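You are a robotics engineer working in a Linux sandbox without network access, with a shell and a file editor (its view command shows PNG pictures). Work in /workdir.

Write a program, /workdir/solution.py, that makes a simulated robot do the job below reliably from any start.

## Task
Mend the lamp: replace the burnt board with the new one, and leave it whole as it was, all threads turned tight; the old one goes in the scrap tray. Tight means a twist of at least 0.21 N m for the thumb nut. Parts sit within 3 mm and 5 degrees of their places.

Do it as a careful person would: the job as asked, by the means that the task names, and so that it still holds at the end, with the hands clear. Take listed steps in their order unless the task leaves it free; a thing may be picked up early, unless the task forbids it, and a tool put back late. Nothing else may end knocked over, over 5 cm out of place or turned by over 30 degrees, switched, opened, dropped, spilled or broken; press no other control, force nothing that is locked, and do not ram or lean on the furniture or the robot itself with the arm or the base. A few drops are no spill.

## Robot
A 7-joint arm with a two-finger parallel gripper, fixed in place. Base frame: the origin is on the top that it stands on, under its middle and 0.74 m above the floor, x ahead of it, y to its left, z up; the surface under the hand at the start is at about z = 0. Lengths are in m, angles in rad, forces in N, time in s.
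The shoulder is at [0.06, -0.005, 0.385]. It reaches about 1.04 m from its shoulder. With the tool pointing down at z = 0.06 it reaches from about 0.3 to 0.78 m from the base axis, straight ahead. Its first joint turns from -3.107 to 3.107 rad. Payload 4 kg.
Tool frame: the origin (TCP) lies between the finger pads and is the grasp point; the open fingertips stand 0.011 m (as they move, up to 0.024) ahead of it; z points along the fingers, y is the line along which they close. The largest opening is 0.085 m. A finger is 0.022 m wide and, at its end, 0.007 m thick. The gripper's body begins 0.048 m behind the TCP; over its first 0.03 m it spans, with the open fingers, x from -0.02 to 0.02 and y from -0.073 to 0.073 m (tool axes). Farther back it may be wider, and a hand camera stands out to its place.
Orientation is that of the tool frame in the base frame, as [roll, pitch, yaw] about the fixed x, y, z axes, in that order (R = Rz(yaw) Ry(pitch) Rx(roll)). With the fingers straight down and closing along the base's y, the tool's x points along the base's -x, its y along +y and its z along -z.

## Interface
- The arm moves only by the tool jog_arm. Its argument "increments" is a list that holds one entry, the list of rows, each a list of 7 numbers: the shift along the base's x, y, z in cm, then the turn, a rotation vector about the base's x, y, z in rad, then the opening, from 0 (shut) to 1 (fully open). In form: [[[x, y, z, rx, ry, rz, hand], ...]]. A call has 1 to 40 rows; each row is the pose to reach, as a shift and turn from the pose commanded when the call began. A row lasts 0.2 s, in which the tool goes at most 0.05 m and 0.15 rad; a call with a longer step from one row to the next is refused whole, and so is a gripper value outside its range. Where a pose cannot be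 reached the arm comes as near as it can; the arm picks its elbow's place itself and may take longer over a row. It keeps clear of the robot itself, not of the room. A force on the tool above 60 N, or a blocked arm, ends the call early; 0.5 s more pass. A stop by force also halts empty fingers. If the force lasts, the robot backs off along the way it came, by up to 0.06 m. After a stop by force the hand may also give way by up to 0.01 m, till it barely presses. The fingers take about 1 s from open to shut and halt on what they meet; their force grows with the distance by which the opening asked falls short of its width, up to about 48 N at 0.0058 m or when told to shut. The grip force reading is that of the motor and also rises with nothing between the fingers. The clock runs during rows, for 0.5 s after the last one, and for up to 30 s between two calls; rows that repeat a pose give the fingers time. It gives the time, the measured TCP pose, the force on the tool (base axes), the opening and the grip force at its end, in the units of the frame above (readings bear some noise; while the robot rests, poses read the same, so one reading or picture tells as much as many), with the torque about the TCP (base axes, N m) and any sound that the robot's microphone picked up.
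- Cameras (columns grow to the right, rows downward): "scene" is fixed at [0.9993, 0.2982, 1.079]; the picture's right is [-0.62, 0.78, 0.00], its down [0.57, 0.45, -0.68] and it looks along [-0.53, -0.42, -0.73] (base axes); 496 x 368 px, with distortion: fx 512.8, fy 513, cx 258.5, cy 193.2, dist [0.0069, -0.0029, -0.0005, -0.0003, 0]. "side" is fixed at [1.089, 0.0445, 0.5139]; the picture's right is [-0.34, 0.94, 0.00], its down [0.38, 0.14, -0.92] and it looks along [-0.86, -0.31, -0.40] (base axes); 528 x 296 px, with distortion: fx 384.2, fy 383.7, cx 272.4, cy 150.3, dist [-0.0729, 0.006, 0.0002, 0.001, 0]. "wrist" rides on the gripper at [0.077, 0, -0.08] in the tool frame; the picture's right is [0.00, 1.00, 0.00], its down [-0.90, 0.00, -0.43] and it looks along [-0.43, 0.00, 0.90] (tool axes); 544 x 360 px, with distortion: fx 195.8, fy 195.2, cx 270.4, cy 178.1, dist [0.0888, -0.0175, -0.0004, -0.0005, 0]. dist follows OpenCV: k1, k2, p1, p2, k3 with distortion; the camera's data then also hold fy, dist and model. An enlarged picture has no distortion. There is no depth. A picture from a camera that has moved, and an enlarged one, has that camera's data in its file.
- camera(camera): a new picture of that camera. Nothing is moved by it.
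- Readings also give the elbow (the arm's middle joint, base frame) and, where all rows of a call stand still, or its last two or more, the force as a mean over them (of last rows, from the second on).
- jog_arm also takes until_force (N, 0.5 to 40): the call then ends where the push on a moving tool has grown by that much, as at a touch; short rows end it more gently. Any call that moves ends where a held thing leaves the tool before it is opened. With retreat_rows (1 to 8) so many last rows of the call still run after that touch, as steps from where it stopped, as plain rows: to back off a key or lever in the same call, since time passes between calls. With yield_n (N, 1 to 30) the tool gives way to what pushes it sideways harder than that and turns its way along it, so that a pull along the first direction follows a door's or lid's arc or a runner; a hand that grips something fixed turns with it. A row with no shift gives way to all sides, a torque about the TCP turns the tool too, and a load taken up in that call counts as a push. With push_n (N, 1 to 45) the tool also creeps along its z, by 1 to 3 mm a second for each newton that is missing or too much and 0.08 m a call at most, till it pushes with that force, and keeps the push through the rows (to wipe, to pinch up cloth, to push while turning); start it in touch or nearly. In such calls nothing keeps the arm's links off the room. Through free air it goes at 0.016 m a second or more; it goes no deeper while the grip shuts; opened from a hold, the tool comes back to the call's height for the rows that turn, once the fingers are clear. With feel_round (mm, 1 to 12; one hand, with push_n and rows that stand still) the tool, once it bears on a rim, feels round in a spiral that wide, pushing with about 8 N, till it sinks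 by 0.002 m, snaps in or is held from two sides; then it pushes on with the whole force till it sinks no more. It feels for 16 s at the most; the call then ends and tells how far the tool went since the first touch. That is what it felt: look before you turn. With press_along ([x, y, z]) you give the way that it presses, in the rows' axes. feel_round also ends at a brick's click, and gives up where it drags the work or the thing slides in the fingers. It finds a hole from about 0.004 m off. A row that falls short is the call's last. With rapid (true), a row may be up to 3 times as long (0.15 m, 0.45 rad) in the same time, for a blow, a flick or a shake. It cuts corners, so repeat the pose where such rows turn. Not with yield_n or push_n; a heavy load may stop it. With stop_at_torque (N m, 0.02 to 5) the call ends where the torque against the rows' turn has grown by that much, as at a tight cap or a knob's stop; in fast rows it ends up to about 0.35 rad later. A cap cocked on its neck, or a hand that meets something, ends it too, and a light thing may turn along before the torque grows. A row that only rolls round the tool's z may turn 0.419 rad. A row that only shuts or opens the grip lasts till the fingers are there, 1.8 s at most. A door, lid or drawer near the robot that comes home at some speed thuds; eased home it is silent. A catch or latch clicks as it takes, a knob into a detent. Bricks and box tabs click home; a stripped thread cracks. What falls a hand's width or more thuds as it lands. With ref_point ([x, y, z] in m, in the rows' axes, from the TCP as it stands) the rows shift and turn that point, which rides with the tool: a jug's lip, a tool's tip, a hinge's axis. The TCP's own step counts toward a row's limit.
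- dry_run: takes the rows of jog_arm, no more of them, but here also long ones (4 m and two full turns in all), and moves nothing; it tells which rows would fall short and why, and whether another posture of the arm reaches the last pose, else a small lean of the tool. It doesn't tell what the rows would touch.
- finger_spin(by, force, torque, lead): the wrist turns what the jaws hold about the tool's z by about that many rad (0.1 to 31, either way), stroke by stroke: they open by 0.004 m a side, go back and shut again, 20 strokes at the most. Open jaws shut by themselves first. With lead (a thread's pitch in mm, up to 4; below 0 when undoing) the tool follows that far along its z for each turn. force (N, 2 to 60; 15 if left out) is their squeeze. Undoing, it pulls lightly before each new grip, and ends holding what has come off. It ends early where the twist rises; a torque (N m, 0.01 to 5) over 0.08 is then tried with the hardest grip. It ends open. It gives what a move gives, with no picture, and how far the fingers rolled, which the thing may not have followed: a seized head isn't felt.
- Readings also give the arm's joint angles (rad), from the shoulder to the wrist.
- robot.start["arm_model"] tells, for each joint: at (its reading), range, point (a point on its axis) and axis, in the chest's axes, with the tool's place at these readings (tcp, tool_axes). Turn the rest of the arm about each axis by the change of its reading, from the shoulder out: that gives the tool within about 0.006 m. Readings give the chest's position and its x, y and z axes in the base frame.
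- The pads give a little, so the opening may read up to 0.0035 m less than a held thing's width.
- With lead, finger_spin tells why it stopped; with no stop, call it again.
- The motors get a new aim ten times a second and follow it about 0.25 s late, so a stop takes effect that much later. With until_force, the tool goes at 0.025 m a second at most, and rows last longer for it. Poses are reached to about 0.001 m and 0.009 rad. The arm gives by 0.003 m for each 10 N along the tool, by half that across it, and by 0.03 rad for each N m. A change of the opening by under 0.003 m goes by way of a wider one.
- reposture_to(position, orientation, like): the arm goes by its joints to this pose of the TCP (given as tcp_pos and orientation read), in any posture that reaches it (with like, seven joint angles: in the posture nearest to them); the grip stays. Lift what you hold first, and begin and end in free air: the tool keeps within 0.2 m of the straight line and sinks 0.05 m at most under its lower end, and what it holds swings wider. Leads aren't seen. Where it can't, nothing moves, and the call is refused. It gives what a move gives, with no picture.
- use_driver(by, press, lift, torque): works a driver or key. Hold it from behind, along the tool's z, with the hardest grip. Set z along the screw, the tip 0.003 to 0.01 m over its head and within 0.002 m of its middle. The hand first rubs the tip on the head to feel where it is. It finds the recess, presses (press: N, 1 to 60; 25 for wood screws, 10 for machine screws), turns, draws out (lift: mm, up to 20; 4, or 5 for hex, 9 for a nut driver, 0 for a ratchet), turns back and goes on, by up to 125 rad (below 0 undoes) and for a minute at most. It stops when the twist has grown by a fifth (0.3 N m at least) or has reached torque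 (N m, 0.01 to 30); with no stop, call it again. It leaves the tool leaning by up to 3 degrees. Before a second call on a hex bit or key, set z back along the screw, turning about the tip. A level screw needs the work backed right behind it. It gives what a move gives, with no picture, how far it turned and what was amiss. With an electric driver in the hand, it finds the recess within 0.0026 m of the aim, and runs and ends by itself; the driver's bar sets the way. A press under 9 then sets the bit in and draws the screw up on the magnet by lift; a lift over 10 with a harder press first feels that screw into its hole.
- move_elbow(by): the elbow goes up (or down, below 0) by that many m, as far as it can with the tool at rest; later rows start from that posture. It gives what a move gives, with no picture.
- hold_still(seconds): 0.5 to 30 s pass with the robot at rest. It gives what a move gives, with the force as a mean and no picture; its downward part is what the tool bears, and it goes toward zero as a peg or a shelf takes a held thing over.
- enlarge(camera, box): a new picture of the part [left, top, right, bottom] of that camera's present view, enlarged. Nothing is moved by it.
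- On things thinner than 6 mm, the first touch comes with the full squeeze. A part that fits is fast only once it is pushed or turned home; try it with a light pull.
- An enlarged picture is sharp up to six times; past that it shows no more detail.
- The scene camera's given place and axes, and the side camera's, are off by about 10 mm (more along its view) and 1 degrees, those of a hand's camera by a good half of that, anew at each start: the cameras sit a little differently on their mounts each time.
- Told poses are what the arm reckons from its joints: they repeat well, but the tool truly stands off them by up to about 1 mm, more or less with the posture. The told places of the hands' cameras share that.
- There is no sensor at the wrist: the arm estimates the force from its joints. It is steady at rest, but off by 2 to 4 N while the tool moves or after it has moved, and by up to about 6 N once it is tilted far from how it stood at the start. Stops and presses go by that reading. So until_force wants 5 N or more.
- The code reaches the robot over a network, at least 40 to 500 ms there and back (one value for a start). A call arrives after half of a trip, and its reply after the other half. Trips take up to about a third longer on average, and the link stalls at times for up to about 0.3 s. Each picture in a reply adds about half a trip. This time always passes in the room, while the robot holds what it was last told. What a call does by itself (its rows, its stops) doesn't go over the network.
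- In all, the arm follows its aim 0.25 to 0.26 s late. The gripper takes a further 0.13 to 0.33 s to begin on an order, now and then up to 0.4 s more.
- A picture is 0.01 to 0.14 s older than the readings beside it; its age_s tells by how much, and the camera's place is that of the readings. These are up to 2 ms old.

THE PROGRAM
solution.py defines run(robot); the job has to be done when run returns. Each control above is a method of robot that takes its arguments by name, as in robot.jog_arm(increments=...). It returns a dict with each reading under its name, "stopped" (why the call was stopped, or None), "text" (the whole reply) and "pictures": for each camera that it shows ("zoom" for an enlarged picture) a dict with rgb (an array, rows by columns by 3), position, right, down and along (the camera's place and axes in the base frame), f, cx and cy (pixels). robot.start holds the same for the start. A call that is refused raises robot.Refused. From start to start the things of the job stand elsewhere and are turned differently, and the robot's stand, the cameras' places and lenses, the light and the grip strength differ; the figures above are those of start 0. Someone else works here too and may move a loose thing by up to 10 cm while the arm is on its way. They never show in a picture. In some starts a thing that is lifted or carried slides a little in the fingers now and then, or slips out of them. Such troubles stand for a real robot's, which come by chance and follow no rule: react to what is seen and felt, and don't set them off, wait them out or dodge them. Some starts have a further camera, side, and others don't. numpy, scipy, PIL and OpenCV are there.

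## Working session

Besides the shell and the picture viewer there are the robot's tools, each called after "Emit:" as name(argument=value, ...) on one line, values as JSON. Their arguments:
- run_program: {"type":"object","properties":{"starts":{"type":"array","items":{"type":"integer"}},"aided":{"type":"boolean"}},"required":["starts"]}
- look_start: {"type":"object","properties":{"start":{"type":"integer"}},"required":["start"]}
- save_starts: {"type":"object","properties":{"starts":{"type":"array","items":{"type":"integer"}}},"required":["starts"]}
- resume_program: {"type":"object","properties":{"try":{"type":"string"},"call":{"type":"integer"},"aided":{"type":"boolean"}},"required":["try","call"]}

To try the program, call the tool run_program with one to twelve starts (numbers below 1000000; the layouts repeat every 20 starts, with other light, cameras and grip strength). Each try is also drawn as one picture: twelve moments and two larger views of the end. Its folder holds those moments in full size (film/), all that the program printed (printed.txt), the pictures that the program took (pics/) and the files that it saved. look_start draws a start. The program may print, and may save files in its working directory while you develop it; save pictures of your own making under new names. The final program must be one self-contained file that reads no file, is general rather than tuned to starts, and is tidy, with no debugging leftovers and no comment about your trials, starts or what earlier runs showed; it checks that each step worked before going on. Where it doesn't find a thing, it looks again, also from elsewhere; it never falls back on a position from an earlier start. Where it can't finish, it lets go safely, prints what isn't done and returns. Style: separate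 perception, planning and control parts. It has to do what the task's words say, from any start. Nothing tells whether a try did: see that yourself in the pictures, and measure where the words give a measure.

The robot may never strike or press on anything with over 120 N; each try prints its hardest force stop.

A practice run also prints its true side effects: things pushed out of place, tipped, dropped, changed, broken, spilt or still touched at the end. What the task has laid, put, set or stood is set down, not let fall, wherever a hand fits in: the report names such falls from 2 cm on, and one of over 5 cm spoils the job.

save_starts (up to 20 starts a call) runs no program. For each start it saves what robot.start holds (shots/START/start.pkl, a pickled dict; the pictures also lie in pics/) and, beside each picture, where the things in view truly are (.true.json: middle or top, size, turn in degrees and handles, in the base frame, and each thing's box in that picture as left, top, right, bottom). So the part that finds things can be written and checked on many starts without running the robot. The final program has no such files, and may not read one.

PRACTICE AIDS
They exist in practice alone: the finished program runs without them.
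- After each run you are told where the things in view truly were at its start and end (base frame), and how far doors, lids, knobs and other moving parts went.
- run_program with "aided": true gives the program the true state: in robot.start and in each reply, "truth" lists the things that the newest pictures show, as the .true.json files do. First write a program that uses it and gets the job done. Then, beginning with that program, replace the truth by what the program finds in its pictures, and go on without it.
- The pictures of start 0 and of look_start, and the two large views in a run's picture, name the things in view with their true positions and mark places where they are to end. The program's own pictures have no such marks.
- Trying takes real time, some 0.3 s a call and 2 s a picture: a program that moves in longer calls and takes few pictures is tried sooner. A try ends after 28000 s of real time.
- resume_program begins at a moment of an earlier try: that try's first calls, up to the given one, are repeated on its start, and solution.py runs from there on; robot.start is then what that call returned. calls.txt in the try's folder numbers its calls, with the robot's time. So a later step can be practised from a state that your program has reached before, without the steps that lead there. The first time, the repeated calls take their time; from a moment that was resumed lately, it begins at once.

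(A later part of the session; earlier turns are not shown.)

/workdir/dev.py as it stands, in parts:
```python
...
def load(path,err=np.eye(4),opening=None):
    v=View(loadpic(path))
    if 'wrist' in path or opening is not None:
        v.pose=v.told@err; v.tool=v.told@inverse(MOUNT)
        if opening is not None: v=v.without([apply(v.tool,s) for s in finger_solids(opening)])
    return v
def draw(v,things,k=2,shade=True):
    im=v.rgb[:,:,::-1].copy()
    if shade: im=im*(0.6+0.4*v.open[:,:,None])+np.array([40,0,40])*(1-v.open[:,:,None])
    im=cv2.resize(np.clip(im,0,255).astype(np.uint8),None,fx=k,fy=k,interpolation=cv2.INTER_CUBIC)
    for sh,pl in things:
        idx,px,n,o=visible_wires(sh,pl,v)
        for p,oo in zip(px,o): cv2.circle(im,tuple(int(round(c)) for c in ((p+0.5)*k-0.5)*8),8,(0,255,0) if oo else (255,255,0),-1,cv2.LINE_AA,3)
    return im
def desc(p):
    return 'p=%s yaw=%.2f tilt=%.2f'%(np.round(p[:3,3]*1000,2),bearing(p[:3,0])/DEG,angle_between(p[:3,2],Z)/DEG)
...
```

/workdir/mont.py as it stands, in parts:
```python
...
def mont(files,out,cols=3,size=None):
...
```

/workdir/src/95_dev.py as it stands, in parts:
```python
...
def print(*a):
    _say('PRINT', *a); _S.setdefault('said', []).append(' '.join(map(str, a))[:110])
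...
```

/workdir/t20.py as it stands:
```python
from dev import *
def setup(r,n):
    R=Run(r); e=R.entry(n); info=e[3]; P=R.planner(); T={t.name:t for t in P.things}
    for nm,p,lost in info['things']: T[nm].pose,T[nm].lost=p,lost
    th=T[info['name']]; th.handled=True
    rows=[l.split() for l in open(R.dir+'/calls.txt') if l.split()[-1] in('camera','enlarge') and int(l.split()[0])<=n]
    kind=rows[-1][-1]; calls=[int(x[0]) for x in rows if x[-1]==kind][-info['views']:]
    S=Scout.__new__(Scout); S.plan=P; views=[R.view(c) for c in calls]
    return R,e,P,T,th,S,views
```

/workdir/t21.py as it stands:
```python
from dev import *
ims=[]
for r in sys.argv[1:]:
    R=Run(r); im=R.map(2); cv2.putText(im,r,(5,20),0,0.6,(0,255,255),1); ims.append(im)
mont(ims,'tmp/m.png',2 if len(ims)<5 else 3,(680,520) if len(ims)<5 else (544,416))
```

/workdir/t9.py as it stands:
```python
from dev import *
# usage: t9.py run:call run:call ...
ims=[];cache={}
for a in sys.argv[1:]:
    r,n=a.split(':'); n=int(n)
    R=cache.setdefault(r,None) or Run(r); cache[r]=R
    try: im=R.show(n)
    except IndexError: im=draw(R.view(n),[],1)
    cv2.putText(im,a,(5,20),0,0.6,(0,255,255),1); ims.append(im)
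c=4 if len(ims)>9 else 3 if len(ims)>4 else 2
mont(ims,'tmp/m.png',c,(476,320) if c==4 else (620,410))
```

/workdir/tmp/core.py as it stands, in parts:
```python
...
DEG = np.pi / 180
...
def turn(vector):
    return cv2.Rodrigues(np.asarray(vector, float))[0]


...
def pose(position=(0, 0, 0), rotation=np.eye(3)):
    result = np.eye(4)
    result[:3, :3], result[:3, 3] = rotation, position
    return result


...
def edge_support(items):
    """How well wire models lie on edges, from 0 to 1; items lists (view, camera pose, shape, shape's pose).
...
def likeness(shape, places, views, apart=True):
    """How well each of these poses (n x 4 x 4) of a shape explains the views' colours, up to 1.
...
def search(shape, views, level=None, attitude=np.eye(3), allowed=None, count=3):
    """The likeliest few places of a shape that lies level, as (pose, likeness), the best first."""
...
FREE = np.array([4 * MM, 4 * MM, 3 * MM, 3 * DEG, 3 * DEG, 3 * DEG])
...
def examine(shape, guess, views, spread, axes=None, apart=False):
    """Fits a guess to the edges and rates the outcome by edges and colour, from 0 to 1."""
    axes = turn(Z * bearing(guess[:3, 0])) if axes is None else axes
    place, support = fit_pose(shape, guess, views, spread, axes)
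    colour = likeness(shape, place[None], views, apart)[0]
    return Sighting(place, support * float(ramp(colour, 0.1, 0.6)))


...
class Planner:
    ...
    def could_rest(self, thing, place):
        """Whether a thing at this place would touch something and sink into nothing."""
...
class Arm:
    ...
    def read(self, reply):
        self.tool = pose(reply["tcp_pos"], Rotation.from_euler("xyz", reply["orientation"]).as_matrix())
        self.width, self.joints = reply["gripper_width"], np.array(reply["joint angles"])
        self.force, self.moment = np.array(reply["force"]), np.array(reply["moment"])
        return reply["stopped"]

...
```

View /workdir/tmp/m.png

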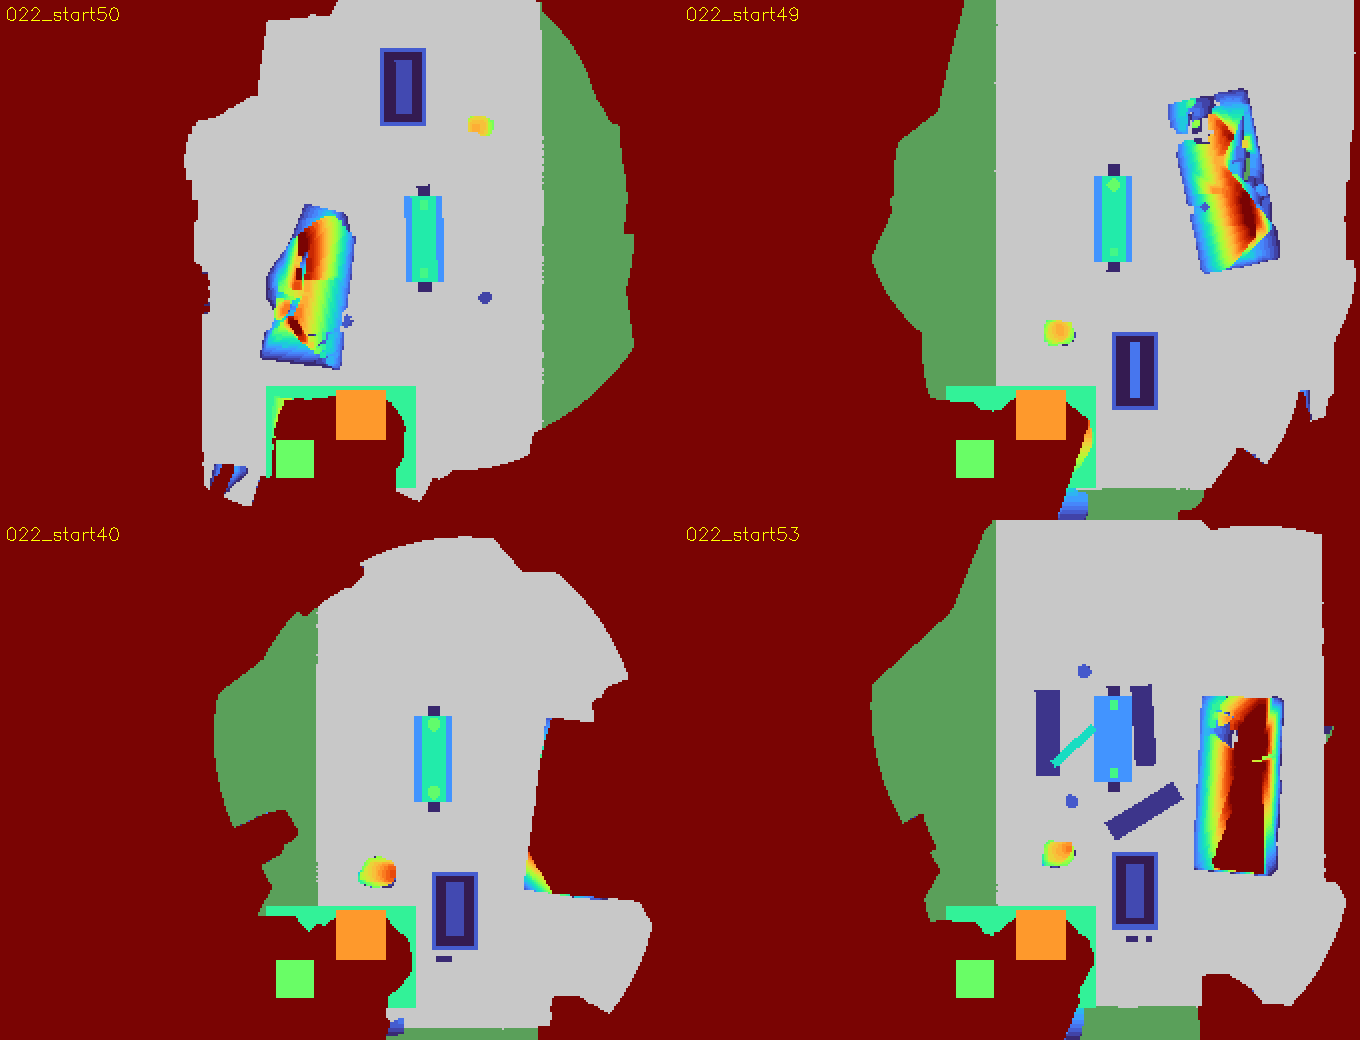

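View /workdir/runs/022_start50/film.png

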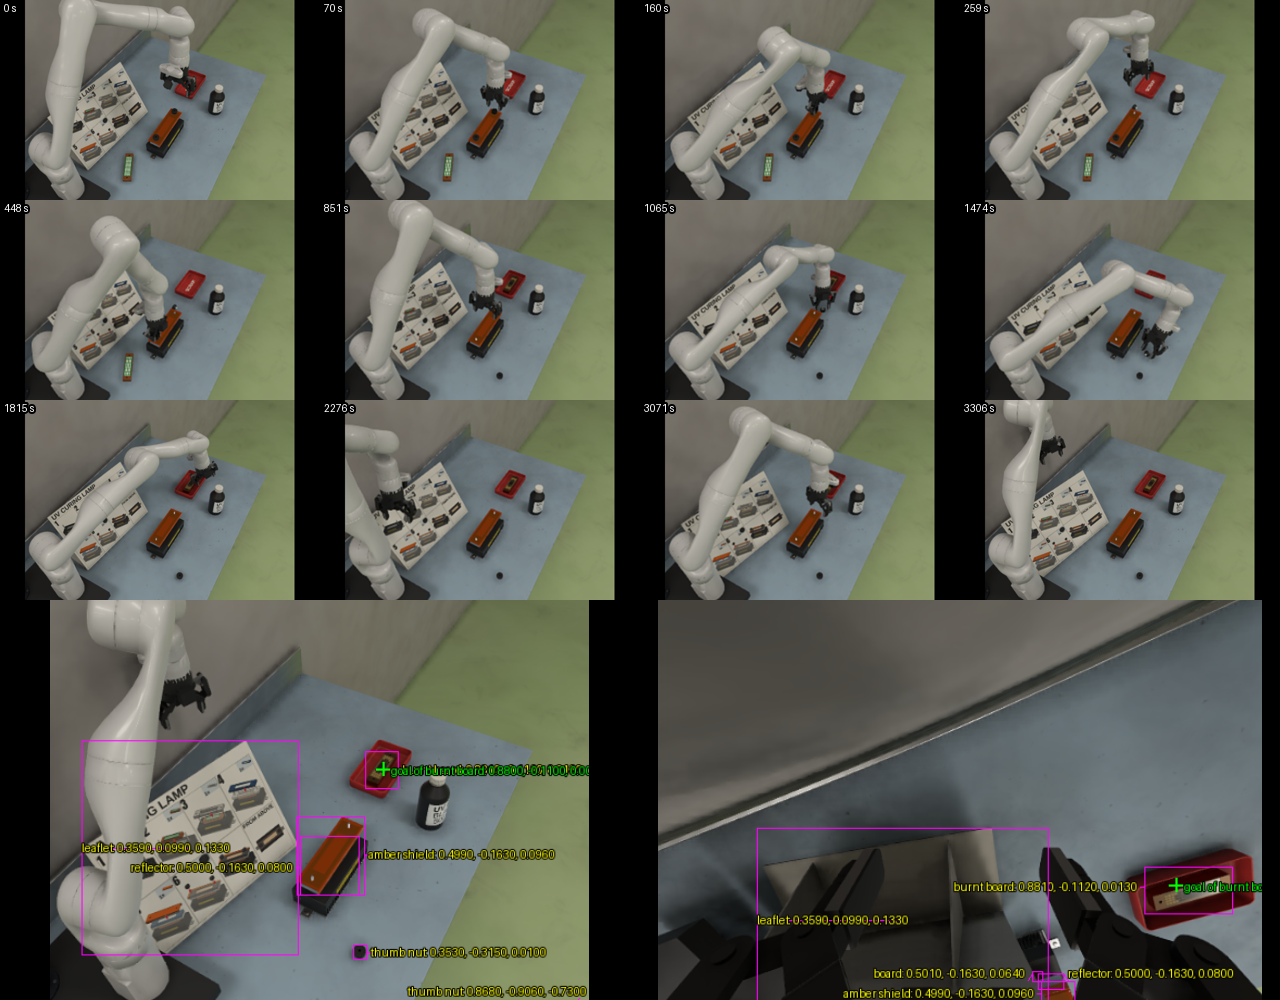

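```bash
cd /workdir && cat > t22.py <<'EOF'
import sys,re,glob,pickle,numpy as np
names={'NEW_BOARD':'board','BURNT_BOARD':'burnt board','REFLECTOR':'reflector','WINDOW':'lamp window','SHIELD':'amber shield','NUT':'thumb nut'}
for d in sorted(sum((glob.glob('runs/'+p+'*') for p in sys.argv[1:]),[])):
    try: L=open(d+'/log.txt').read().split('\n')
    except FileNotFoundError: continue
    ev=[]; cur=None; thing=None
    for l in L:
        m=re.match(r'\[(\d+) (\d+)s\] (.*)',l)
        if not m: continue
        n,t,s=int(m[1]),int(m[2]),m[3]
        k=re.match(r'take (.*?) \(',s)
        if k: thing=k[1]
        if 'INJECTED DROP' in s or 'left the tool' in s:
            z=float(s.split(',')[-1].strip(' ]'))*1000 if 'INJ' in s else float(re.search(r' z([\d.]+)',s)[1])
            if cur: ev.append(cur)
            cur=dict(n=n,t=t,thing=thing,z=z,kind='inj' if 'INJ' in s else 'NAT',tr=0,seen=None,end=None,st=0,takes=0)
        elif cur and cur['end'] is None:
            if s.startswith('study'): cur['st']+=1
            if k and k[1]==cur['thing']: cur['takes']+=1
            if 'PRINT Trying' in s and 'slipped' not in s: cur['tr']+=1
            c=re.search(r'confirm \w+ \(([-\d. ]+) y[-\d.]+ t([\d.]+)\) q([\d.]+) \d (err.*?tilt \w+)?',s)
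            if c and cur['seen'] is None: cur['seen']=(c[1],c[2],c[3],(c[4] or '').replace('  ',' '))
            if (k and k[1]!=cur['thing']) or s.startswith(('run_down','tighten')): cur['end']=t
    if cur: ev.append(cur)
    for e in ev: print(d[5:8],d[14:],'%4d'%e['n'],e['kind'],'%-10s'%e['thing'][:10],'z%3.0f'%e['z'],'st%d tk%d tr%d'%(e['st'],e['takes'],e['tr']),'%5s'%(e['end']-e['t'] if e['end'] else '-'),' '.join(e['seen']) if e['seen'] else '')
EOF
python3 t22.py 019 020 022 | sed 's/yaw [-0-9.]* true //' | cut -c1-130
```

```text
019 21  267 NAT window     z136 st2 tk1 tr0   100 
019 23  124 NAT first thum z 43 st2 tk0 tr0    51 
020 39  119 NAT first thum z 61 st2 tk0 tr0    74 318.7 -54.8 113.0 0.0 0.37 err [-1.3 0.2 0. ] tilt 0
020 41  297 NAT reflector  z152 st2 tk1 tr0   111 328.0 379.9 85.9 4.8 0.87 err [ 1. -0.1 0.9] tilt 5
020 41  390 NAT new board  z153 st4 tk2 tr0   182 239.5 182.9 17.1 89.3 0.91 err [ 0.5 -0.1 -0.9] tilt 90
020 51  374 NAT new board  z 77 st2 tk2 tr0     - 34.6 296.9 9.0 0.0 0.90 err [-0.4 -0.1 0. ] tilt 0
020 51  430 NAT new board  z153 st15 tk1 tr0   568 457.5 59.1 23.3 1.2 0.73 err [-1.5 0.1 0.3] tilt 0
020 51  617 NAT reflector  z 38 st2 tk1 tr0   108 644.0 216.7 7.3 0.1 0.69 err [-0. -0.3 0.3] tilt 0
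022 40  121 inj first thum z 95 st2 tk0 tr0    79 414.7 -187.1 113.0 0.0 0.90 err [-0.3 -0.1 0. ] tilt 0
022 40  267 inj shield     z 19 st0 tk0 tr0    25 484.7 -52.5 7.0 0.0 0.95 err [ 0.7 -0.5 -0. ] tilt 0
022 40  322 inj reflector  z 91 st2 tk0 tr0    60 120.6 -239.7 15.0 0.0 0.94 
022 40  362 inj burnt boar z 67 st4 tk1 tr0   215 294.6 -340.0 16.5 173.4 0.97 err [-0.4 -0. -0.5] tilt 7
022 40  471 inj reflector  z150 st2 tk1 tr0   114 560.9 -296.8 7.0 0.0 0.88 err [-0.1 0.2 0. ] tilt 0
022 40  637 inj first thum z 52 st0 tk0 tr0     - 
022 40  638 NAT first thum z 62 st8 tk5 tr3   416 572.1 -63.6 12.4 53.0 0.78 err [ 0.1 -0.6 0.4] tilt 53
022 42  122 inj first thum z 41 st2 tk0 tr0    89 313.9 137.1 113.0 0.0 0.94 err [-1.1 0.1 0. ] tilt 0
022 42  295 inj window     z 38 st2 tk0 tr0    52 400.6 137.6 80.0 0.0 0.90 err [0.6 0.6 0. ] tilt 0
022 42  331 NAT reflector  z122 st2 tk1 tr0   122 399.2 137.8 80.5 0.4 0.92 err [ 0.2 -0.2 0.5] tilt 0
022 42  455 inj reflector  z152 st2 tk0 tr0    81 444.9 2.4 6.0 0.0 0.93 err [-0.1 0.4 0. ] tilt 0
022 42  524 inj shield     z149 st2 tk2 tr0   129 474.9 227.4 6.9 0.0 0.94 err [-2.1 0.4 -0.1] tilt 0
022 43  125 inj first thum z142 st2 tk0 tr0    79 264.9 186.2 113.0 0.0 0.93 err [-0.1 -0.8 -0. ] tilt 0
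022 43  274 inj shield     z 38 st0 tk0 tr0     - 
022 43  275 NAT shield     z 43 st2 tk0 tr0    45 350.4 186.5 93.0 0.0 0.93 err [ 0.4 -0.5 -0. ] tilt 0
022 43  338 inj reflector  z 38 st0 tk0 tr0     - 
022 43  339 NAT reflector  z 45 st2 tk0 tr0    73 729.7 238.8 15.1 0.0 0.93 
022 43  495 inj window     z151 st2 tk0 tr0    71 415.8 73.9 6.9 0.0 0.97 err [ 0.8 -0.1 -0.1] tilt 0
022 43  563 inj first thum z156 st2 tk1 tr0     - 370.6 341.8 10.0 180.0 0.81 err [ 0.6 -1.2 -0. ] tilt 180
022 43  605 inj first thum z198 st8 tk4 tr2     - 364.5 351.3 10.0 180.0 0.65 err [ 0.5 -0.7 0. ] tilt 180
022 43  787 inj first thum z142 st10 tk4 tr4     - 531.1 162.0 12.3 53.0 0.87 err [0.1 0. 0.3] tilt 54
022 43 1003 inj first thum z 25 st2 tk1 tr1     - 436.7 66.6 12.4 53.0 0.87 err [ 0.7 -0.4 0.4] tilt 54
022 43 1046 inj first thum z 39 st0 tk0 tr0     - 
022 44  222 inj second thu z 39 st2 tk0 tr0    64 550.9 -187.2 96.0 0.0 0.89 err [ 0.9 -0.2 -0. ] tilt 0
022 44  287 inj window     z173 st2 tk0 tr0    73 551.4 -188.2 80.0 0.0 0.71 err [ 1.4 -1.2 0. ] tilt 0
022 44  440 inj new board  z109 st12 tk0 tr0     - 
022 45  345 inj burnt boar z152 st2 tk11 tr11     - 486.8 184.9 62.8 178.6 0.90 err [-0.2 -1.1 -1.2] tilt 0
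022 46  217 inj second thu z150 st2 tk1 tr0     - 327.2 150.3 114.6 1.4 0.91 err [-0.8 0.3 1.6] tilt 0
022 46  258 inj second thu z150 st6 tk1 tr2   288 367.9 198.3 44.6 125.4 0.78 err [ 28.9 -85.7 34.6] tilt 180
022 46  392 inj window     z 36 st2 tk0 tr0    55 399.4 138.2 80.2 0.0 0.87 err [-0.6 1.2 0.2] tilt 0
022 46  520 inj reflector  z 50 st2 tk1 tr0     - 426.8 -89.7 7.1 0.1 0.86 err [-0.2 1.3 0.1] tilt 0
022 46  555 inj reflector  z144 st2 tk0 tr0    73 519.9 269.5 6.1 0.0 0.92 err [-1.1 0.5 0.1] tilt 0
022 46  829 inj second thu z225 st6 tk3 tr0   332 226.6 306.1 11.1 178.2 0.76 err [-0.4 0.1 1.1] tilt 180
022 47  114 NAT first thum z 44 st2 tk0 tr0    80 415.4 -186.8 113.0 0.0 0.92 err [0.4 0.2 0. ] tilt 0
022 47  287 inj window     z 89 st2 tk0 tr0    59 501.7 -186.7 80.0 0.0 0.78 err [1.7 0.3 0. ] tilt 0
022 47  356 inj burnt boar z 68 st0 tk0 tr0     - 
022 47  357 NAT burnt boar z 75 st17 tk1 tr0     - 263.7 -266.8 33.5 169.6 0.63 err [ 1.7 -1.8 7.5] tilt 15
022 47  527 inj burnt boar z 86 st4 tk1 tr0   210 266.7 -244.4 24.8 164.4 0.88 err [ 0.7 0.6 -0.2] tilt 15
022 47  608 inj new board  z 50 st2 tk2 tr0     - 852.7 -227.7 9.0 0.0 0.89 err [-0.3 0.3 0. ] tilt 0
022 47  664 inj new board  z129 st2 tk1 tr0     - 587.9 -77.8 23.2 0.3 0.80 err [0.9 0.2 0.2] tilt 0
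022 47  703 inj new board  z149 st2 tk1 tr0   152 516.1 -187.4 70.3 5.6 0.86 err [0.1 0.6 1.3] tilt 5
022 48  118 inj first thum z142 st2 tk1 tr0   137 523.4 266.4 112.6 2.6 0.94 err [-1.6 0.4 -0.4] tilt 0
022 48  345 inj reflector  z 79 st2 tk0 tr0    91 698.4 544.2 15.0 0.0 0.90 
022 48  472 inj window     z172 st2 tk1 tr0     - 288.7 227.4 6.0 0.0 0.97 err [-0.3 0.4 0. ] tilt 0
022 48  505 inj window     z150 st2 tk1 tr0     - 343.8 237.2 6.0 0.0 0.95 err [-0.2 -0.8 -0. ] tilt 0
022 48  539 inj window     z 38 st2 tk2 tr0   143 343.1 234.3 6.0 0.2 0.96 err [-0.9 0.3 -0. ] tilt 0
022 48  630 inj shield     z142 st2 tk0 tr0    91 426.6 46.7 10.0 0.0 0.88 err [-0.4 -0.3 0. ] tilt 0
022 48  670 inj first thum z153 st2 tk1 tr0     - 444.9 403.4 12.4 53.0 0.80 err [-0.1 -0.6 0.4] tilt 53
022 48  715 inj first thum z 85 st20 tk0 tr10     - 
022 49  113 inj first thum z 57 st2 tk0 tr0    91 464.7 -186.9 113.0 0.0 0.92 err [-0.3 0.1 -0. ] tilt 0
022 49  260 inj shield     z 38 st0 tk0 tr0     - 
022 49  261 NAT shield     z 46 st2 tk0 tr0    53 550.6 -186.5 93.0 0.0 0.93 err [0.6 0.5 0. ] tilt 0
022 49  319 inj reflector  z 59 st2 tk0 tr0    89 170.8 -240.2 15.0 0.0 0.96 
022 49  359 inj burnt boar z 67 st2 tk1 tr0     - 338.3 -247.4 18.6 89.5 0.92 err [ 0.3 -0.4 0.6] tilt 90
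022 49  396 inj burnt boar z 28 st4 tk1 tr0     - 491.9 38.6 17.9 90.0 0.82 err [-0.1 0.6 -0.1] tilt 90
022 49  459 NAT burnt boar z 70 st4 tk1 tr0   214 352.2 -183.7 18.0 89.8 0.95 err [-0.8 0.3 -0. ] tilt 90
022 49  569 inj reflector  z147 st2 tk0 tr0    90 445.5 -306.7 6.0 0.0 0.96 err [-0.5 -0.7 -0. ] tilt 0
022 49  757 inj first thum z 41 st2 tk1 tr0   127 707.3 -97.6 10.7 1.7 0.88 err [0.3 0.4 0.7] tilt 0
022 49  892 inj second thu z148 st0 tk0 tr0     - 
022 49  894 NAT second thu z 80 st4 tk1 tr0     - 445.5 -79.7 12.5 55.4 0.92 err [0.5 0.3 0.5] tilt 54
022 49  962 inj second thu z147 st148 tk5 tr8     - 635.5 -185.7 123.0 177.2 0.71 err [0.5 1.3 9. ] tilt 0
022 50  119 inj first thum z 41 st2 tk0 tr0    93 414.7 -163.5 113.0 0.0 0.93 err [-0.3 -0.5 -0. ] tilt 0
022 50  495 inj first thum z 62 st2 tk1 tr0     - 668.7 -76.1 10.0 180.0 0.72 err [ 0.7 -0.1 0. ] tilt 180
022 50  531 NAT first thum z 89 st2 tk1 tr0     - 697.2 -155.4 10.0 180.0 0.72 err [ 0.2 -0.4 0. ] tilt 180
022 50  571 inj first thum z 42 st2 tk1 tr0     - 706.1 -167.3 10.0 179.9 0.70 err [ 1.1 0.7 -0. ] tilt 180
022 50  611 inj first thum z109 st6 tk3 tr1     - 687.7 -152.8 11.0 178.8 0.69 err [ 0.7 -0.8 1. ] tilt 180
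022 50  734 inj first thum z 36 st2 tk2 tr0     - 515.3 -279.8 13.9 90.0 0.89 err [ 0.3 -0.8 -0.1] tilt 90
022 50  812 inj first thum z154 st2 tk1 tr0     - 764.4 -195.0 10.0 180.0 0.77 err [0.4 0. 0. ] tilt 180
022 50  853 inj first thum z120 st42 tk0 tr2     - 
022 53  121 NAT first thum z 80 st2 tk0 tr0    61 464.7 -187.4 113.0 0.0 0.92 err [-0.3 -0.4 -0. ] tilt 0
022 53  238 inj second thu z 67 st2 tk0 tr0    71 550.0 -186.9 96.0 0.0 0.96 err [ 0.  0.1 -0. ] tilt 0
022 53  304 inj window     z 63 st2 tk0 tr0    53 550.3 -187.2 80.0 0.0 0.87 err [ 0.3 -0.2 0. ] tilt 0
022 53  341 inj reflector  z 44 st2 tk0 tr0    90 171.6 -240.3 15.0 0.1 0.97 
022 53  461 inj new board  z155 st23 tk1 tr1     - 531.2 -86.2 53.4 90.2 0.54 err [ 3.2 9.8 14.4] tilt 150
022 59  214 inj second thu z242 st2 tk0 tr0    65 380.1 -115.4 96.0 0.0 0.96 err [ 0.1 -0.4 -0. ] tilt 0
022 59  256 inj shield     z 63 st2 tk0 tr0    58 380.8 -115.9 93.0 0.0 0.93 err [ 0.8 -0.9 0. ] tilt 0
022 59  408 inj reflector  z151 st22 tk0 tr11     - 
```

```bash
cd /workdir
awk -F'[][ ]' '$2>=345 && $2<=410' runs/022_start45/log.txt | cut -c1-220; grep -n "armed\|INJ" runs/022_start59/log.txt | head -5;  awk -F'[][ ]' '$2>=205 && $2<=215' runs/022_start59/log.txt | cut -c1-220; grep -A1 make_room runs/022_start59/log.txt | cut -c1-400;  grep -- "-> \[('shield" runs/022_start59/log.txt | cut -c1-600
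```

```text
[345 595s] INJECTED DROP burnt board [0.4587, 0.1295, 0.1524]
[345 595s] PRINT Trying again: the thing slipped out of the fingers.
[345 595s] recover  q [ 0.2  0.6 -0.1  1.9  0.1  0.6  0.4]
[346 602s] hunt burnt board  q [ 0.2  0.5 -0.1  1.9  0.1  0.7  0.4]
[346 602s] study burnt board [0.449 0.119 0.   ] {'close': False} q [ 0.2  0.5 -0.1  1.9  0.1  0.7  0.4]
[356 620s]    -> (['(486.4 186.4 64.2 y-134.8 t179.8) q0.75', '(486.4 186.4 64.2 y-134.8 t179.7) q0.75', '(486.4 186.4 64.2 y45.2 t179.9) q0.75'], 'err [-0.6  0.4  0.2] yaw 0.2 true tilt 0')
[356 620s] study burnt board [0.486 0.186 0.064] {'close': True} q [ 0.5  0.5  0.3  1.9 -0.2  0.8 -1. ]
[365 661s]    -> (['(487.4 185.9 64.3 y-134.7 t177.7) q0.79', '(487.4 185.9 64.4 y45.3 t178.2) q0.78', '(487.4 185.9 64.2 y45.4 t177.5) q0.78'], 'err [ 0.4 -0.1  0.3] yaw 0.3 true tilt 0')
[365 661s] take burnt board (508.0 207.6 80.8 y45.3 t177.7) 0.058  q [ 0.2  0.7 -0.4  1.8  0.3  0.8  0.9]
[369 687s]    confirm BURNT_BOARD (486.8 184.9 62.8 y45.6 t178.6) q0.90 1 err [-0.2 -1.1 -1.2] yaw 0.6 true tilt 0 
[375 700s] PRINT Trying again: the fingers did not close on the burnt board.
[375 700s] recover  q [ 0.4  0.9 -0.1  1.7  0.2  0.6  0.2]
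[381 708s]    confirm BURNT_BOARD (484.8 186.6 62.4 y44.9 t178.7) q0.68 1 err [ 1.8 -2.4 -1.6] yaw -2.1 true tilt 0 
[381 708s] take burnt board (506.0 208.1 78.4 y44.9 t178.7) 0.058  q [ 0.3  0.7 -0.1  1.8  0.1  0.7  0.3]
[385 714s]    confirm BURNT_BOARD (484.1 187.0 62.8 y45.6 t179.4) q0.75 1 err [ 1.1 -2.  -1.2] yaw -1.4 true tilt 0 
[392 727s] PRINT Trying again: the fingers did not close on the burnt board.
[392 727s] recover  q [ 0.4  0.9 -0.1  1.7  0.2  0.6  0.2]
[398 736s]    confirm BURNT_BOARD (482.3 188.0 60.2 y46.7 t177.7) q0.86 1 err [-0.7 -1.  -3.8] yaw 0.7 true tilt 0 
[401 741s]    confirm BURNT_BOARD (483.0 188.8 63.4 y46.6 t179.7) q0.78 2 err [-0.  -0.2 -0.6] yaw 0.6 true tilt 0 
[401 741s] take burnt board (503.7 210.6 79.6 y46.6 t179.7) 0.058  q [ 0.5  0.7  0.1  1.8 -0.1  0.7 -0.4]
[405 748s]    confirm BURNT_BOARD (483.4 188.1 63.1 y46.9 t179.0) q0.79 1 err [ 0.4 -0.9 -0.9] yaw 0.9 true tilt 0 
19:[114 220s]    -> armed None
33:[212 385s]    -> armed 9
34:[214 385s] INJECTED DROP second thumb nut [0.3227, 0.0675, 0.2424]
47:[254 468s]    -> armed 15
48:[256 468s] INJECTED DROP shield [0.3375, -0.2638, 0.0626]
[212 385s]    find_in_hand NUT (319.3 -57.6 131.2 y-45.6 t0.1) q0.85 err [ 0.3 -1.6 -0.8] yaw 6.4 true tilt 0 from (319.2 -55.9 131.0 y-45.6 t0.1)
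[212 385s]    -> grip x-2.4 y-0.0 z16.1 pitch 0.4 w0.0275
[212 385s]    -> armed 9
[214 385s] INJECTED DROP second thumb nut [0.3227, 0.0675, 0.2424]
[214 385s] PRINT Trying again: the thing slipped out of the fingers.
[214 385s] recover  q [-0.3  0.2 -0.6  2.3  0.2  0.7  0.7]
[215 393s] hunt second thumb nut  q [-0.4  0.1 -0.7  2.2  0.1  0.9  0.9]
[215 393s] study second thumb nut [0.322 0.065 0.   ] {'close': False} q [-0.4  0.1 -0.7  2.2  0.1  0.9  0.9]
[25 60s] make_room  q [ 1.3  0.1  0.   2.2 -0.   0.8  0.2]
[25 60s]    -> [('shield', '(75.0 -135.0 7.0 y0.0 t0.0)'), ('window', '(195.0 30.0 6.0 y-60.0 t0.0)'), ('reflecto', '(60.0 -225.0 7.0 y0.0 t0.0)'), ('first th', '(225.0 180.0 10.0 y0.0 t0.0)'), ('second t', '(-375.0 225.0 10.0 y0.0 t0.0)'), ('new boar', '(-439.7 93.6 9.0 y129.5 t0.0)'), ('scrap tr', '(380.0 55.2 15.0 y-0.1 t0.0)')]
[25 60s]    -> [('shield', '(75.0 -135.0 7.0 y0.0 t0.0)'), ('window', '(195.0 30.0 6.0 y-60.0 t0.0)'), ('reflecto', '(60.0 -225.0 7.0 y0.0 t0.0)'), ('first th', '(225.0 180.0 10.0 y0.0 t0.0)'), ('second t', '(-375.0 225.0 10.0 y0.0 t0.0)'), ('new boar', '(-439.7 93.6 9.0 y129.5 t0.0)'), ('scrap tr', '(380.0 55.2 15.0 y-0.1 t0.0)')]
```

```bash
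cd /workdir && python3 t9.py 022_start45:366 022_start45:372 022_start53:470 022_start53:485 022_start53:481 022_start48:735 022_start59:430 022_start44:462 022_start43:1030
```

```text
(no output)
```

View /workdir/tmp/m.png

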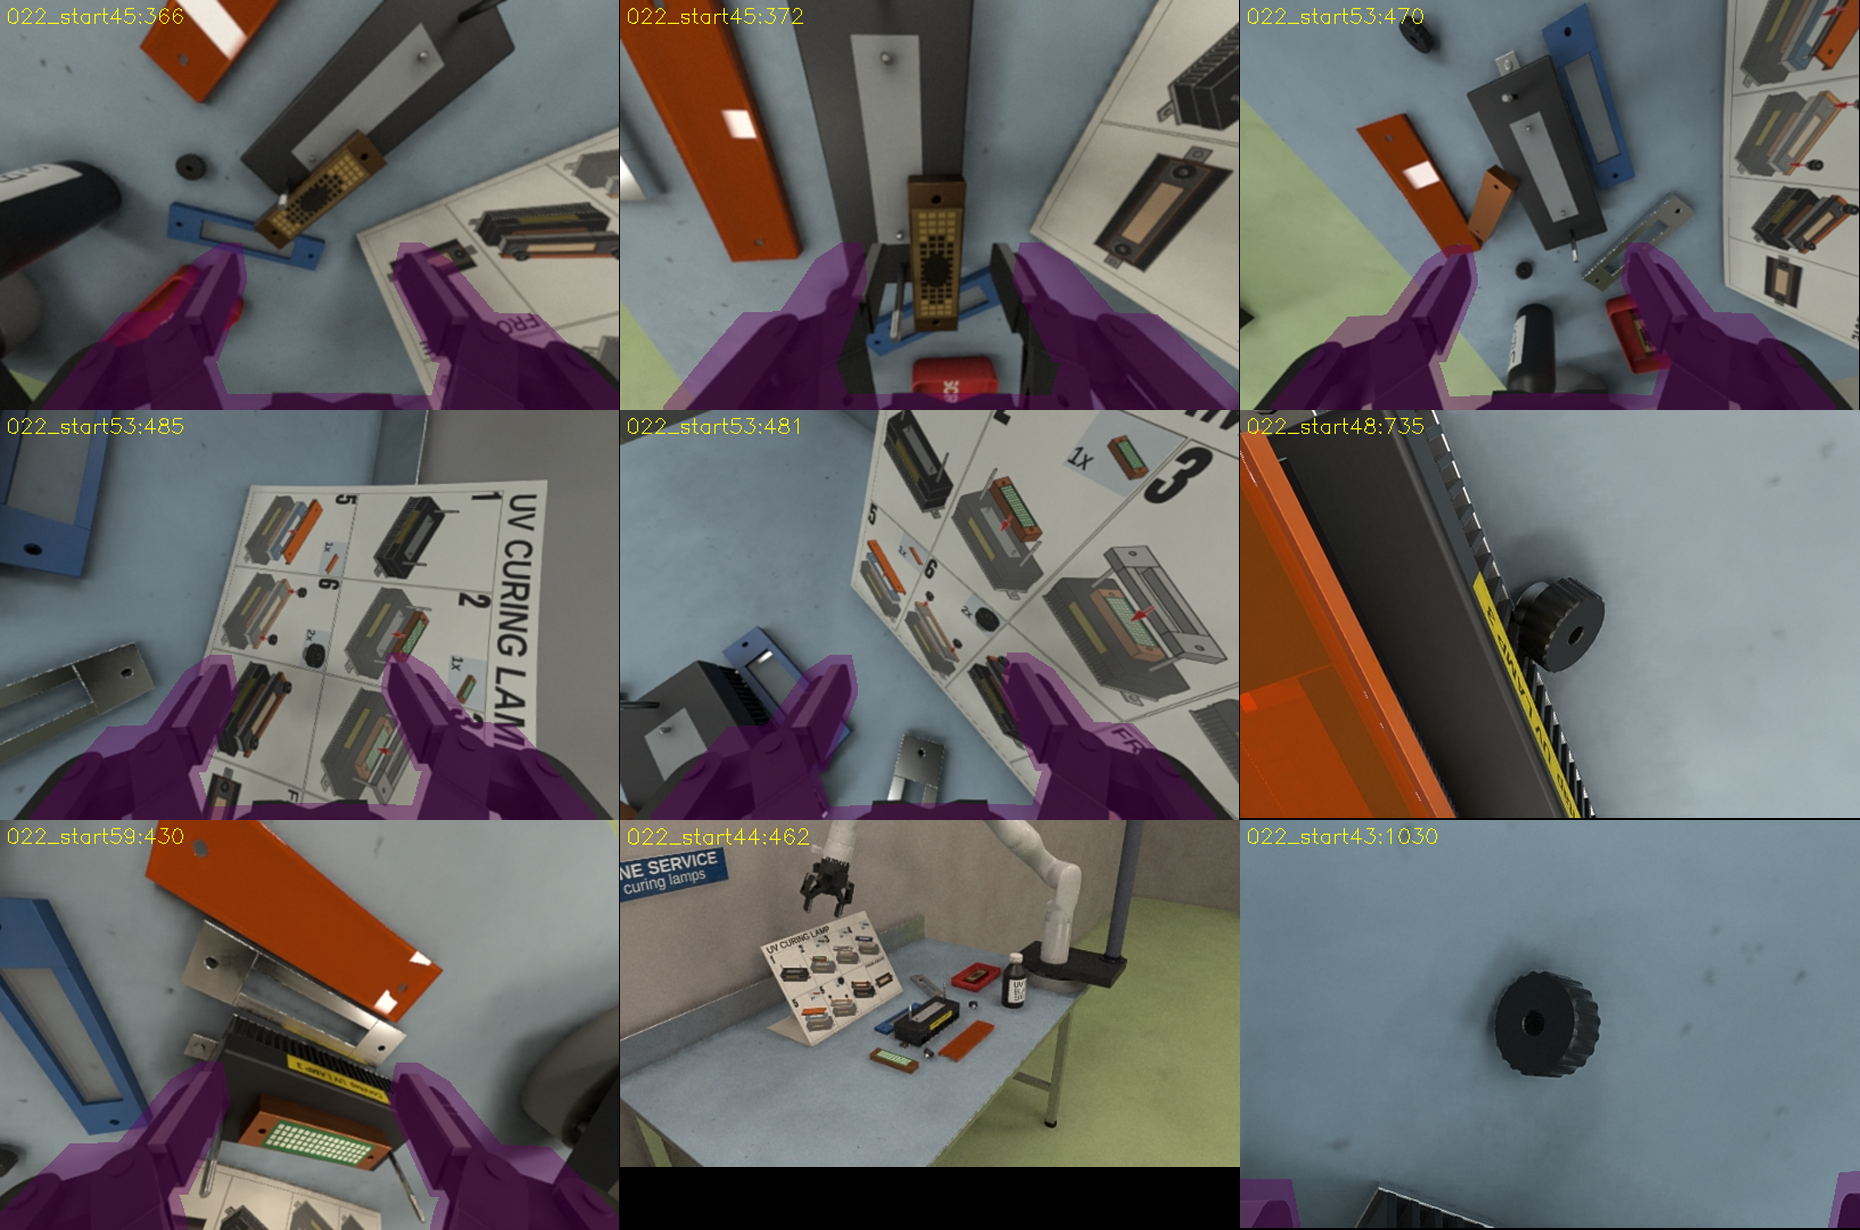

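```bash
cd /workdir && cat bench3.py; awk -F'[][ ]' '$2>=461 && $2<=560' runs/022_start53/log.txt | cut -c1-250 | head -24; python3 - <<'EOF'
import pickle
st=pickle.load(open('/workdir/runs/022_start53/state.pkl','rb'))
e=[e for e in st['log'] if e[1]=='sightings' and e[0]>461][0]
print([t for t in e[7] if t['name']=='board'])
EOF
```

```text
from dev import *
import multiprocessing as mp
# replay all 'sightings' of a kind: bench3.py KIND runs...
def work(a):
    r,n=a; R=Run(r); e=R.entry(n); info=e[3]; P=R.planner(); T={t.name:t for t in P.things}
    for nm,p,lost in info['things']: T[nm].pose,T[nm].lost=p,lost
    th=T[info['name']]; th.handled=True
    rows=[l.split() for l in open(R.dir+'/calls.txt') if l.split()[-1] in('camera','enlarge') and int(l.split()[0])<=n]
    kind=rows[-1][-1]; calls=[int(x[0]) for x in rows if x[-1]==kind][-info['views']:]
    S=Scout.__new__(Scout); S.plan=P; views=[R.view(c) for c in calls]; t=time.time()
    f=S.sightings(th,views,P.elsewhere(th,e[4][:3,3],0.1 if kind=='enlarge' else 0.6))
    out=[]
    for p,q in f[:4]:
        tp=true_pose((*e[:4],p,*e[5:])); out.append('t%.0f q%.2f d%.1f'%(angle_between(p[:3,2],Z)/DEG,q,np.linalg.norm(p[:3,3]-tp['centre'])*1000 if tp else -1))
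    tp=true_pose((*e[:4],f[0].pose,*e[5:])) if f else None
    return '%s:%d %s %.0fs true %s | '%(r,n,kind[:3],time.time()-t,tp and tp.get('tilt'))+' | '.join(out)
if __name__=='__main__':
    jobs=[]
    for r in sys.argv[2:]:
        try: R=Run(r)
        except Exception: continue
        jobs+=[(r,e[0]) for e in R.log if e[1]=='sightings' and e[2]==sys.argv[1] and e[4] is not None and isinstance(e[3],dict) and 'things' in e[3]]
    with mp.Pool(2) as p:
        for l in p.imap(work,jobs): print(l)
[461 970s] INJECTED DROP new board [0.5474, -0.1874, 0.1546]
[461 970s] PRINT Trying again: the thing slipped out of the fingers.
[461 970s] recover  q [-0.6  0.7 -0.3  1.7  0.2  0.5  0.2]
[462 980s] hunt new board  q [-0.6  0.7 -0.3  1.7  0.2  0.6  0.2]
[462 980s] study new board [ 0.55  -0.187  0.   ] {'close': False} q [-0.6  0.7 -0.3  1.7  0.2  0.6  0.2]
[472 1000s]    -> (['(590.0 -520.4 18.1 y-45.1 t90.0) q0.29', '(282.7 -216.2 75.5 y0.6 t94.7) q0.22', '(663.6 -611.0 9.0 y-52.7 t0.0) q0.10'], 'err [  62.  -424.4  -20.9] yaw 2.9 true tilt 150')
[472 1000s] study new board [ 0.59  -0.52   0.018] {'close': True} q [-0.3  0.7  0.1  1.5 -0.1  1.  -1.1]
[484 1046s]    -> (['(638.3 -489.1 18.0 y-17.1 t90.0) q0.09', '(608.2 -499.1 9.1 y157.0 t180.0) q0.04', '(535.6 -185.8 64.6 y0.1 t0.9) q0.00'], 'err [ 110.3 -393.1  -21. ] yaw 30.9 true tilt 150')
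[484 1046s] study new board [ 0.283 -0.216  0.075] {'close': True} q [-0.3  0.8  0.6  2.4  0.4 -0.9  0.7]
[486 1063s] reposture (442.1 -375.4 380.0 y-44.5 t180.0)  q [-1.   0.6 -0.3  1.2  0.2  1.4 -0.1]
[496 1083s]    -> (['(202.4 -245.1 53.0 y-179.4 t156.7) q0.28', '(200.4 -257.1 42.0 y-177.4 t140.3) q0.24', '(189.8 -262.7 41.1 y-176.6 t100.1) q0.22'], 'err [-325.6 -149.1   14. ] yaw 48.6 true tilt 150')
[498 1083s] study new board [ 0.55  -0.187 -0.   ] {'close': False} q [-0.5  0.5  0.4  2.  -0.3  0.8 -0.9]
[507 1116s]    -> (['(600.4 -538.8 18.0 y-51.0 t90.0) q0.33', '(549.9 -186.5 45.6 y-0.0 t4.7) q0.00'], 'err [  72.4 -442.8  -21. ] yaw -3.0 true tilt 150')
[507 1116s] study new board [ 0.6   -0.539  0.018] {'close': True} q [-0.6  0.7 -0.3  1.5  0.3  1.   1. ]
[516 1158s]    -> (['(639.4 -490.7 18.0 y-17.7 t90.0) q0.08', '(613.2 -508.0 9.0 y79.4 t0.0) q0.05', '(604.1 -495.8 9.1 y-19.0 t179.9) q0.04'], 'err [ 111.4 -394.7  -21. ] yaw 30.3 true tilt 150')
[516 1158s] study new board [ 0.25  -0.188 -0.   ] {'close': False} q [-1.1  0.8 -0.5  2.3 -0.3 -0.8 -0.7]
[518 1175s] reposture (453.7 -392.9 380.0 y-44.9 t180.0)  q [-0.7  0.6  0.2  1.1 -0.1  1.5  0.1]
[528 1194s]    -> (['(527.2 -95.1 37.6 y142.9 t72.1) q0.55', '(517.4 -102.5 60.1 y-24.9 t173.3) q0.47', '(540.3 -83.6 18.0 y158.9 t90.0) q0.39'], 'err [-0.8  0.9 -1.4] yaw 10.9 true tilt 150')
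[528 1194s] study new board [ 0.527 -0.095  0.038] {'close': True} q [-1.   0.3 -0.3  2.3  0.1  0.6  1. ]
[537 1234s]    -> (['(530.5 -83.3 56.3 y-48.5 t120.1) q0.30', '(533.8 -82.3 83.3 y119.2 t155.9) q0.29', '(540.2 -85.6 70.3 y-67.4 t126.8) q0.26'], 'err [ 2.5 12.7 17.3] yaw -0.5 true tilt 150')
[537 1234s] study new board [ 0.617 -0.111  0.018] {'close': True} q [ 0.   0.7  0.3  1.7 -0.3  0.7 -0.9]
[546 1271s]    -> (['(545.1 -74.3 61.4 y-63.5 t103.7) q0.17', '(550.2 -187.9 65.0 y2.1 t4.8) q0.00'], 'err [17.1 21.7 22.4] yaw -15.5 true tilt 150')
[546 1271s] study new board [ 0.468 -0.096  0.073] {'close': True} q [-0.4  1.  -0.5  1.4  0.5  0.9  0.9]
[555 1302s]    -> (['(551.8 -187.4 54.3 y0.6 t10.8) q0.00'], 'err [ 23.8 -91.4  15.3] yaw 48.6 true tilt 150')
[{'name': 'board', 'centre': [0.528, -0.096, 0.039], 'size': [0.13, 0.036, 0.018], 'yaw': -48.0, 'tilt': 150, 'foot_top_z': [0.0, 0.078]}]
```

```bash
cd /workdir && cat > t23.py <<'EOF'
from t20 import *
ims=[]
for n in (472,507,528,537):
    R,e,P,T,th,S,views=setup('022_start53',n)
    best=None
    for roll in (-20,0,20):
      for pitch in (-30,30):
        g=pose((.528,-.096,.039),turn(Z*-48*DEG)@turn(Y*pitch*DEG)@turn(X*(180+roll)*DEG))
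        s=examine(th.shape,g,views,FREE); s=examine(th.shape,s.pose,views,FREE)
        if best is None or s.quality>best.quality: best=s
    print(n,desc(best.pose),'q%.2f'%best.quality,'lik',likeness(th.shape,best.pose[None],views),likeness(th.shape,best.pose[None],views,False),'edge',edge_support([(v,v.pose,th.shape,best.pose) for v in views]),best.pose[2,:3], P.could_rest(th,best.pose))
    if n in(472,537):
      for v in views:
        ims.append(draw(v,[(th.shape,best.pose)],1))
      for v in views:
        ims.append((np.dstack([v.classes['circuit'],v.classes['amber']*.5,v.classes['copper']])*255).astype(np.uint8))
mont(ims,'tmp/m.png',3,(544,360))
EOF
python3 t23.py
```

```text
472 p=[527.54 -96.2   38.63] yaw=-48.74 tilt=150.99 q0.90 lik [0.772] [0.9942] edge 0.8961049445375961 [ 0.402   0.2711 -0.8746] False
507 p=[527.68 -96.21  39.18] yaw=-48.63 tilt=151.07 q0.88 lik [0.7767] [0.9966] edge 0.8757051445371268 [ 0.403   0.2675 -0.8752] False
528 p=[528.02 -95.31  39.07] yaw=-48.33 tilt=149.16 q0.93 lik [0.1732] [0.9841] edge 0.9261741448830201 [ 0.4066  0.3123 -0.8586] False
537 p=[527.88 -96.55  39.5 ] yaw=-48.51 tilt=150.15 q0.95 lik [0.799] [0.9762] edge 0.9525531125989471 [ 0.3984  0.2983 -0.8673] False
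```

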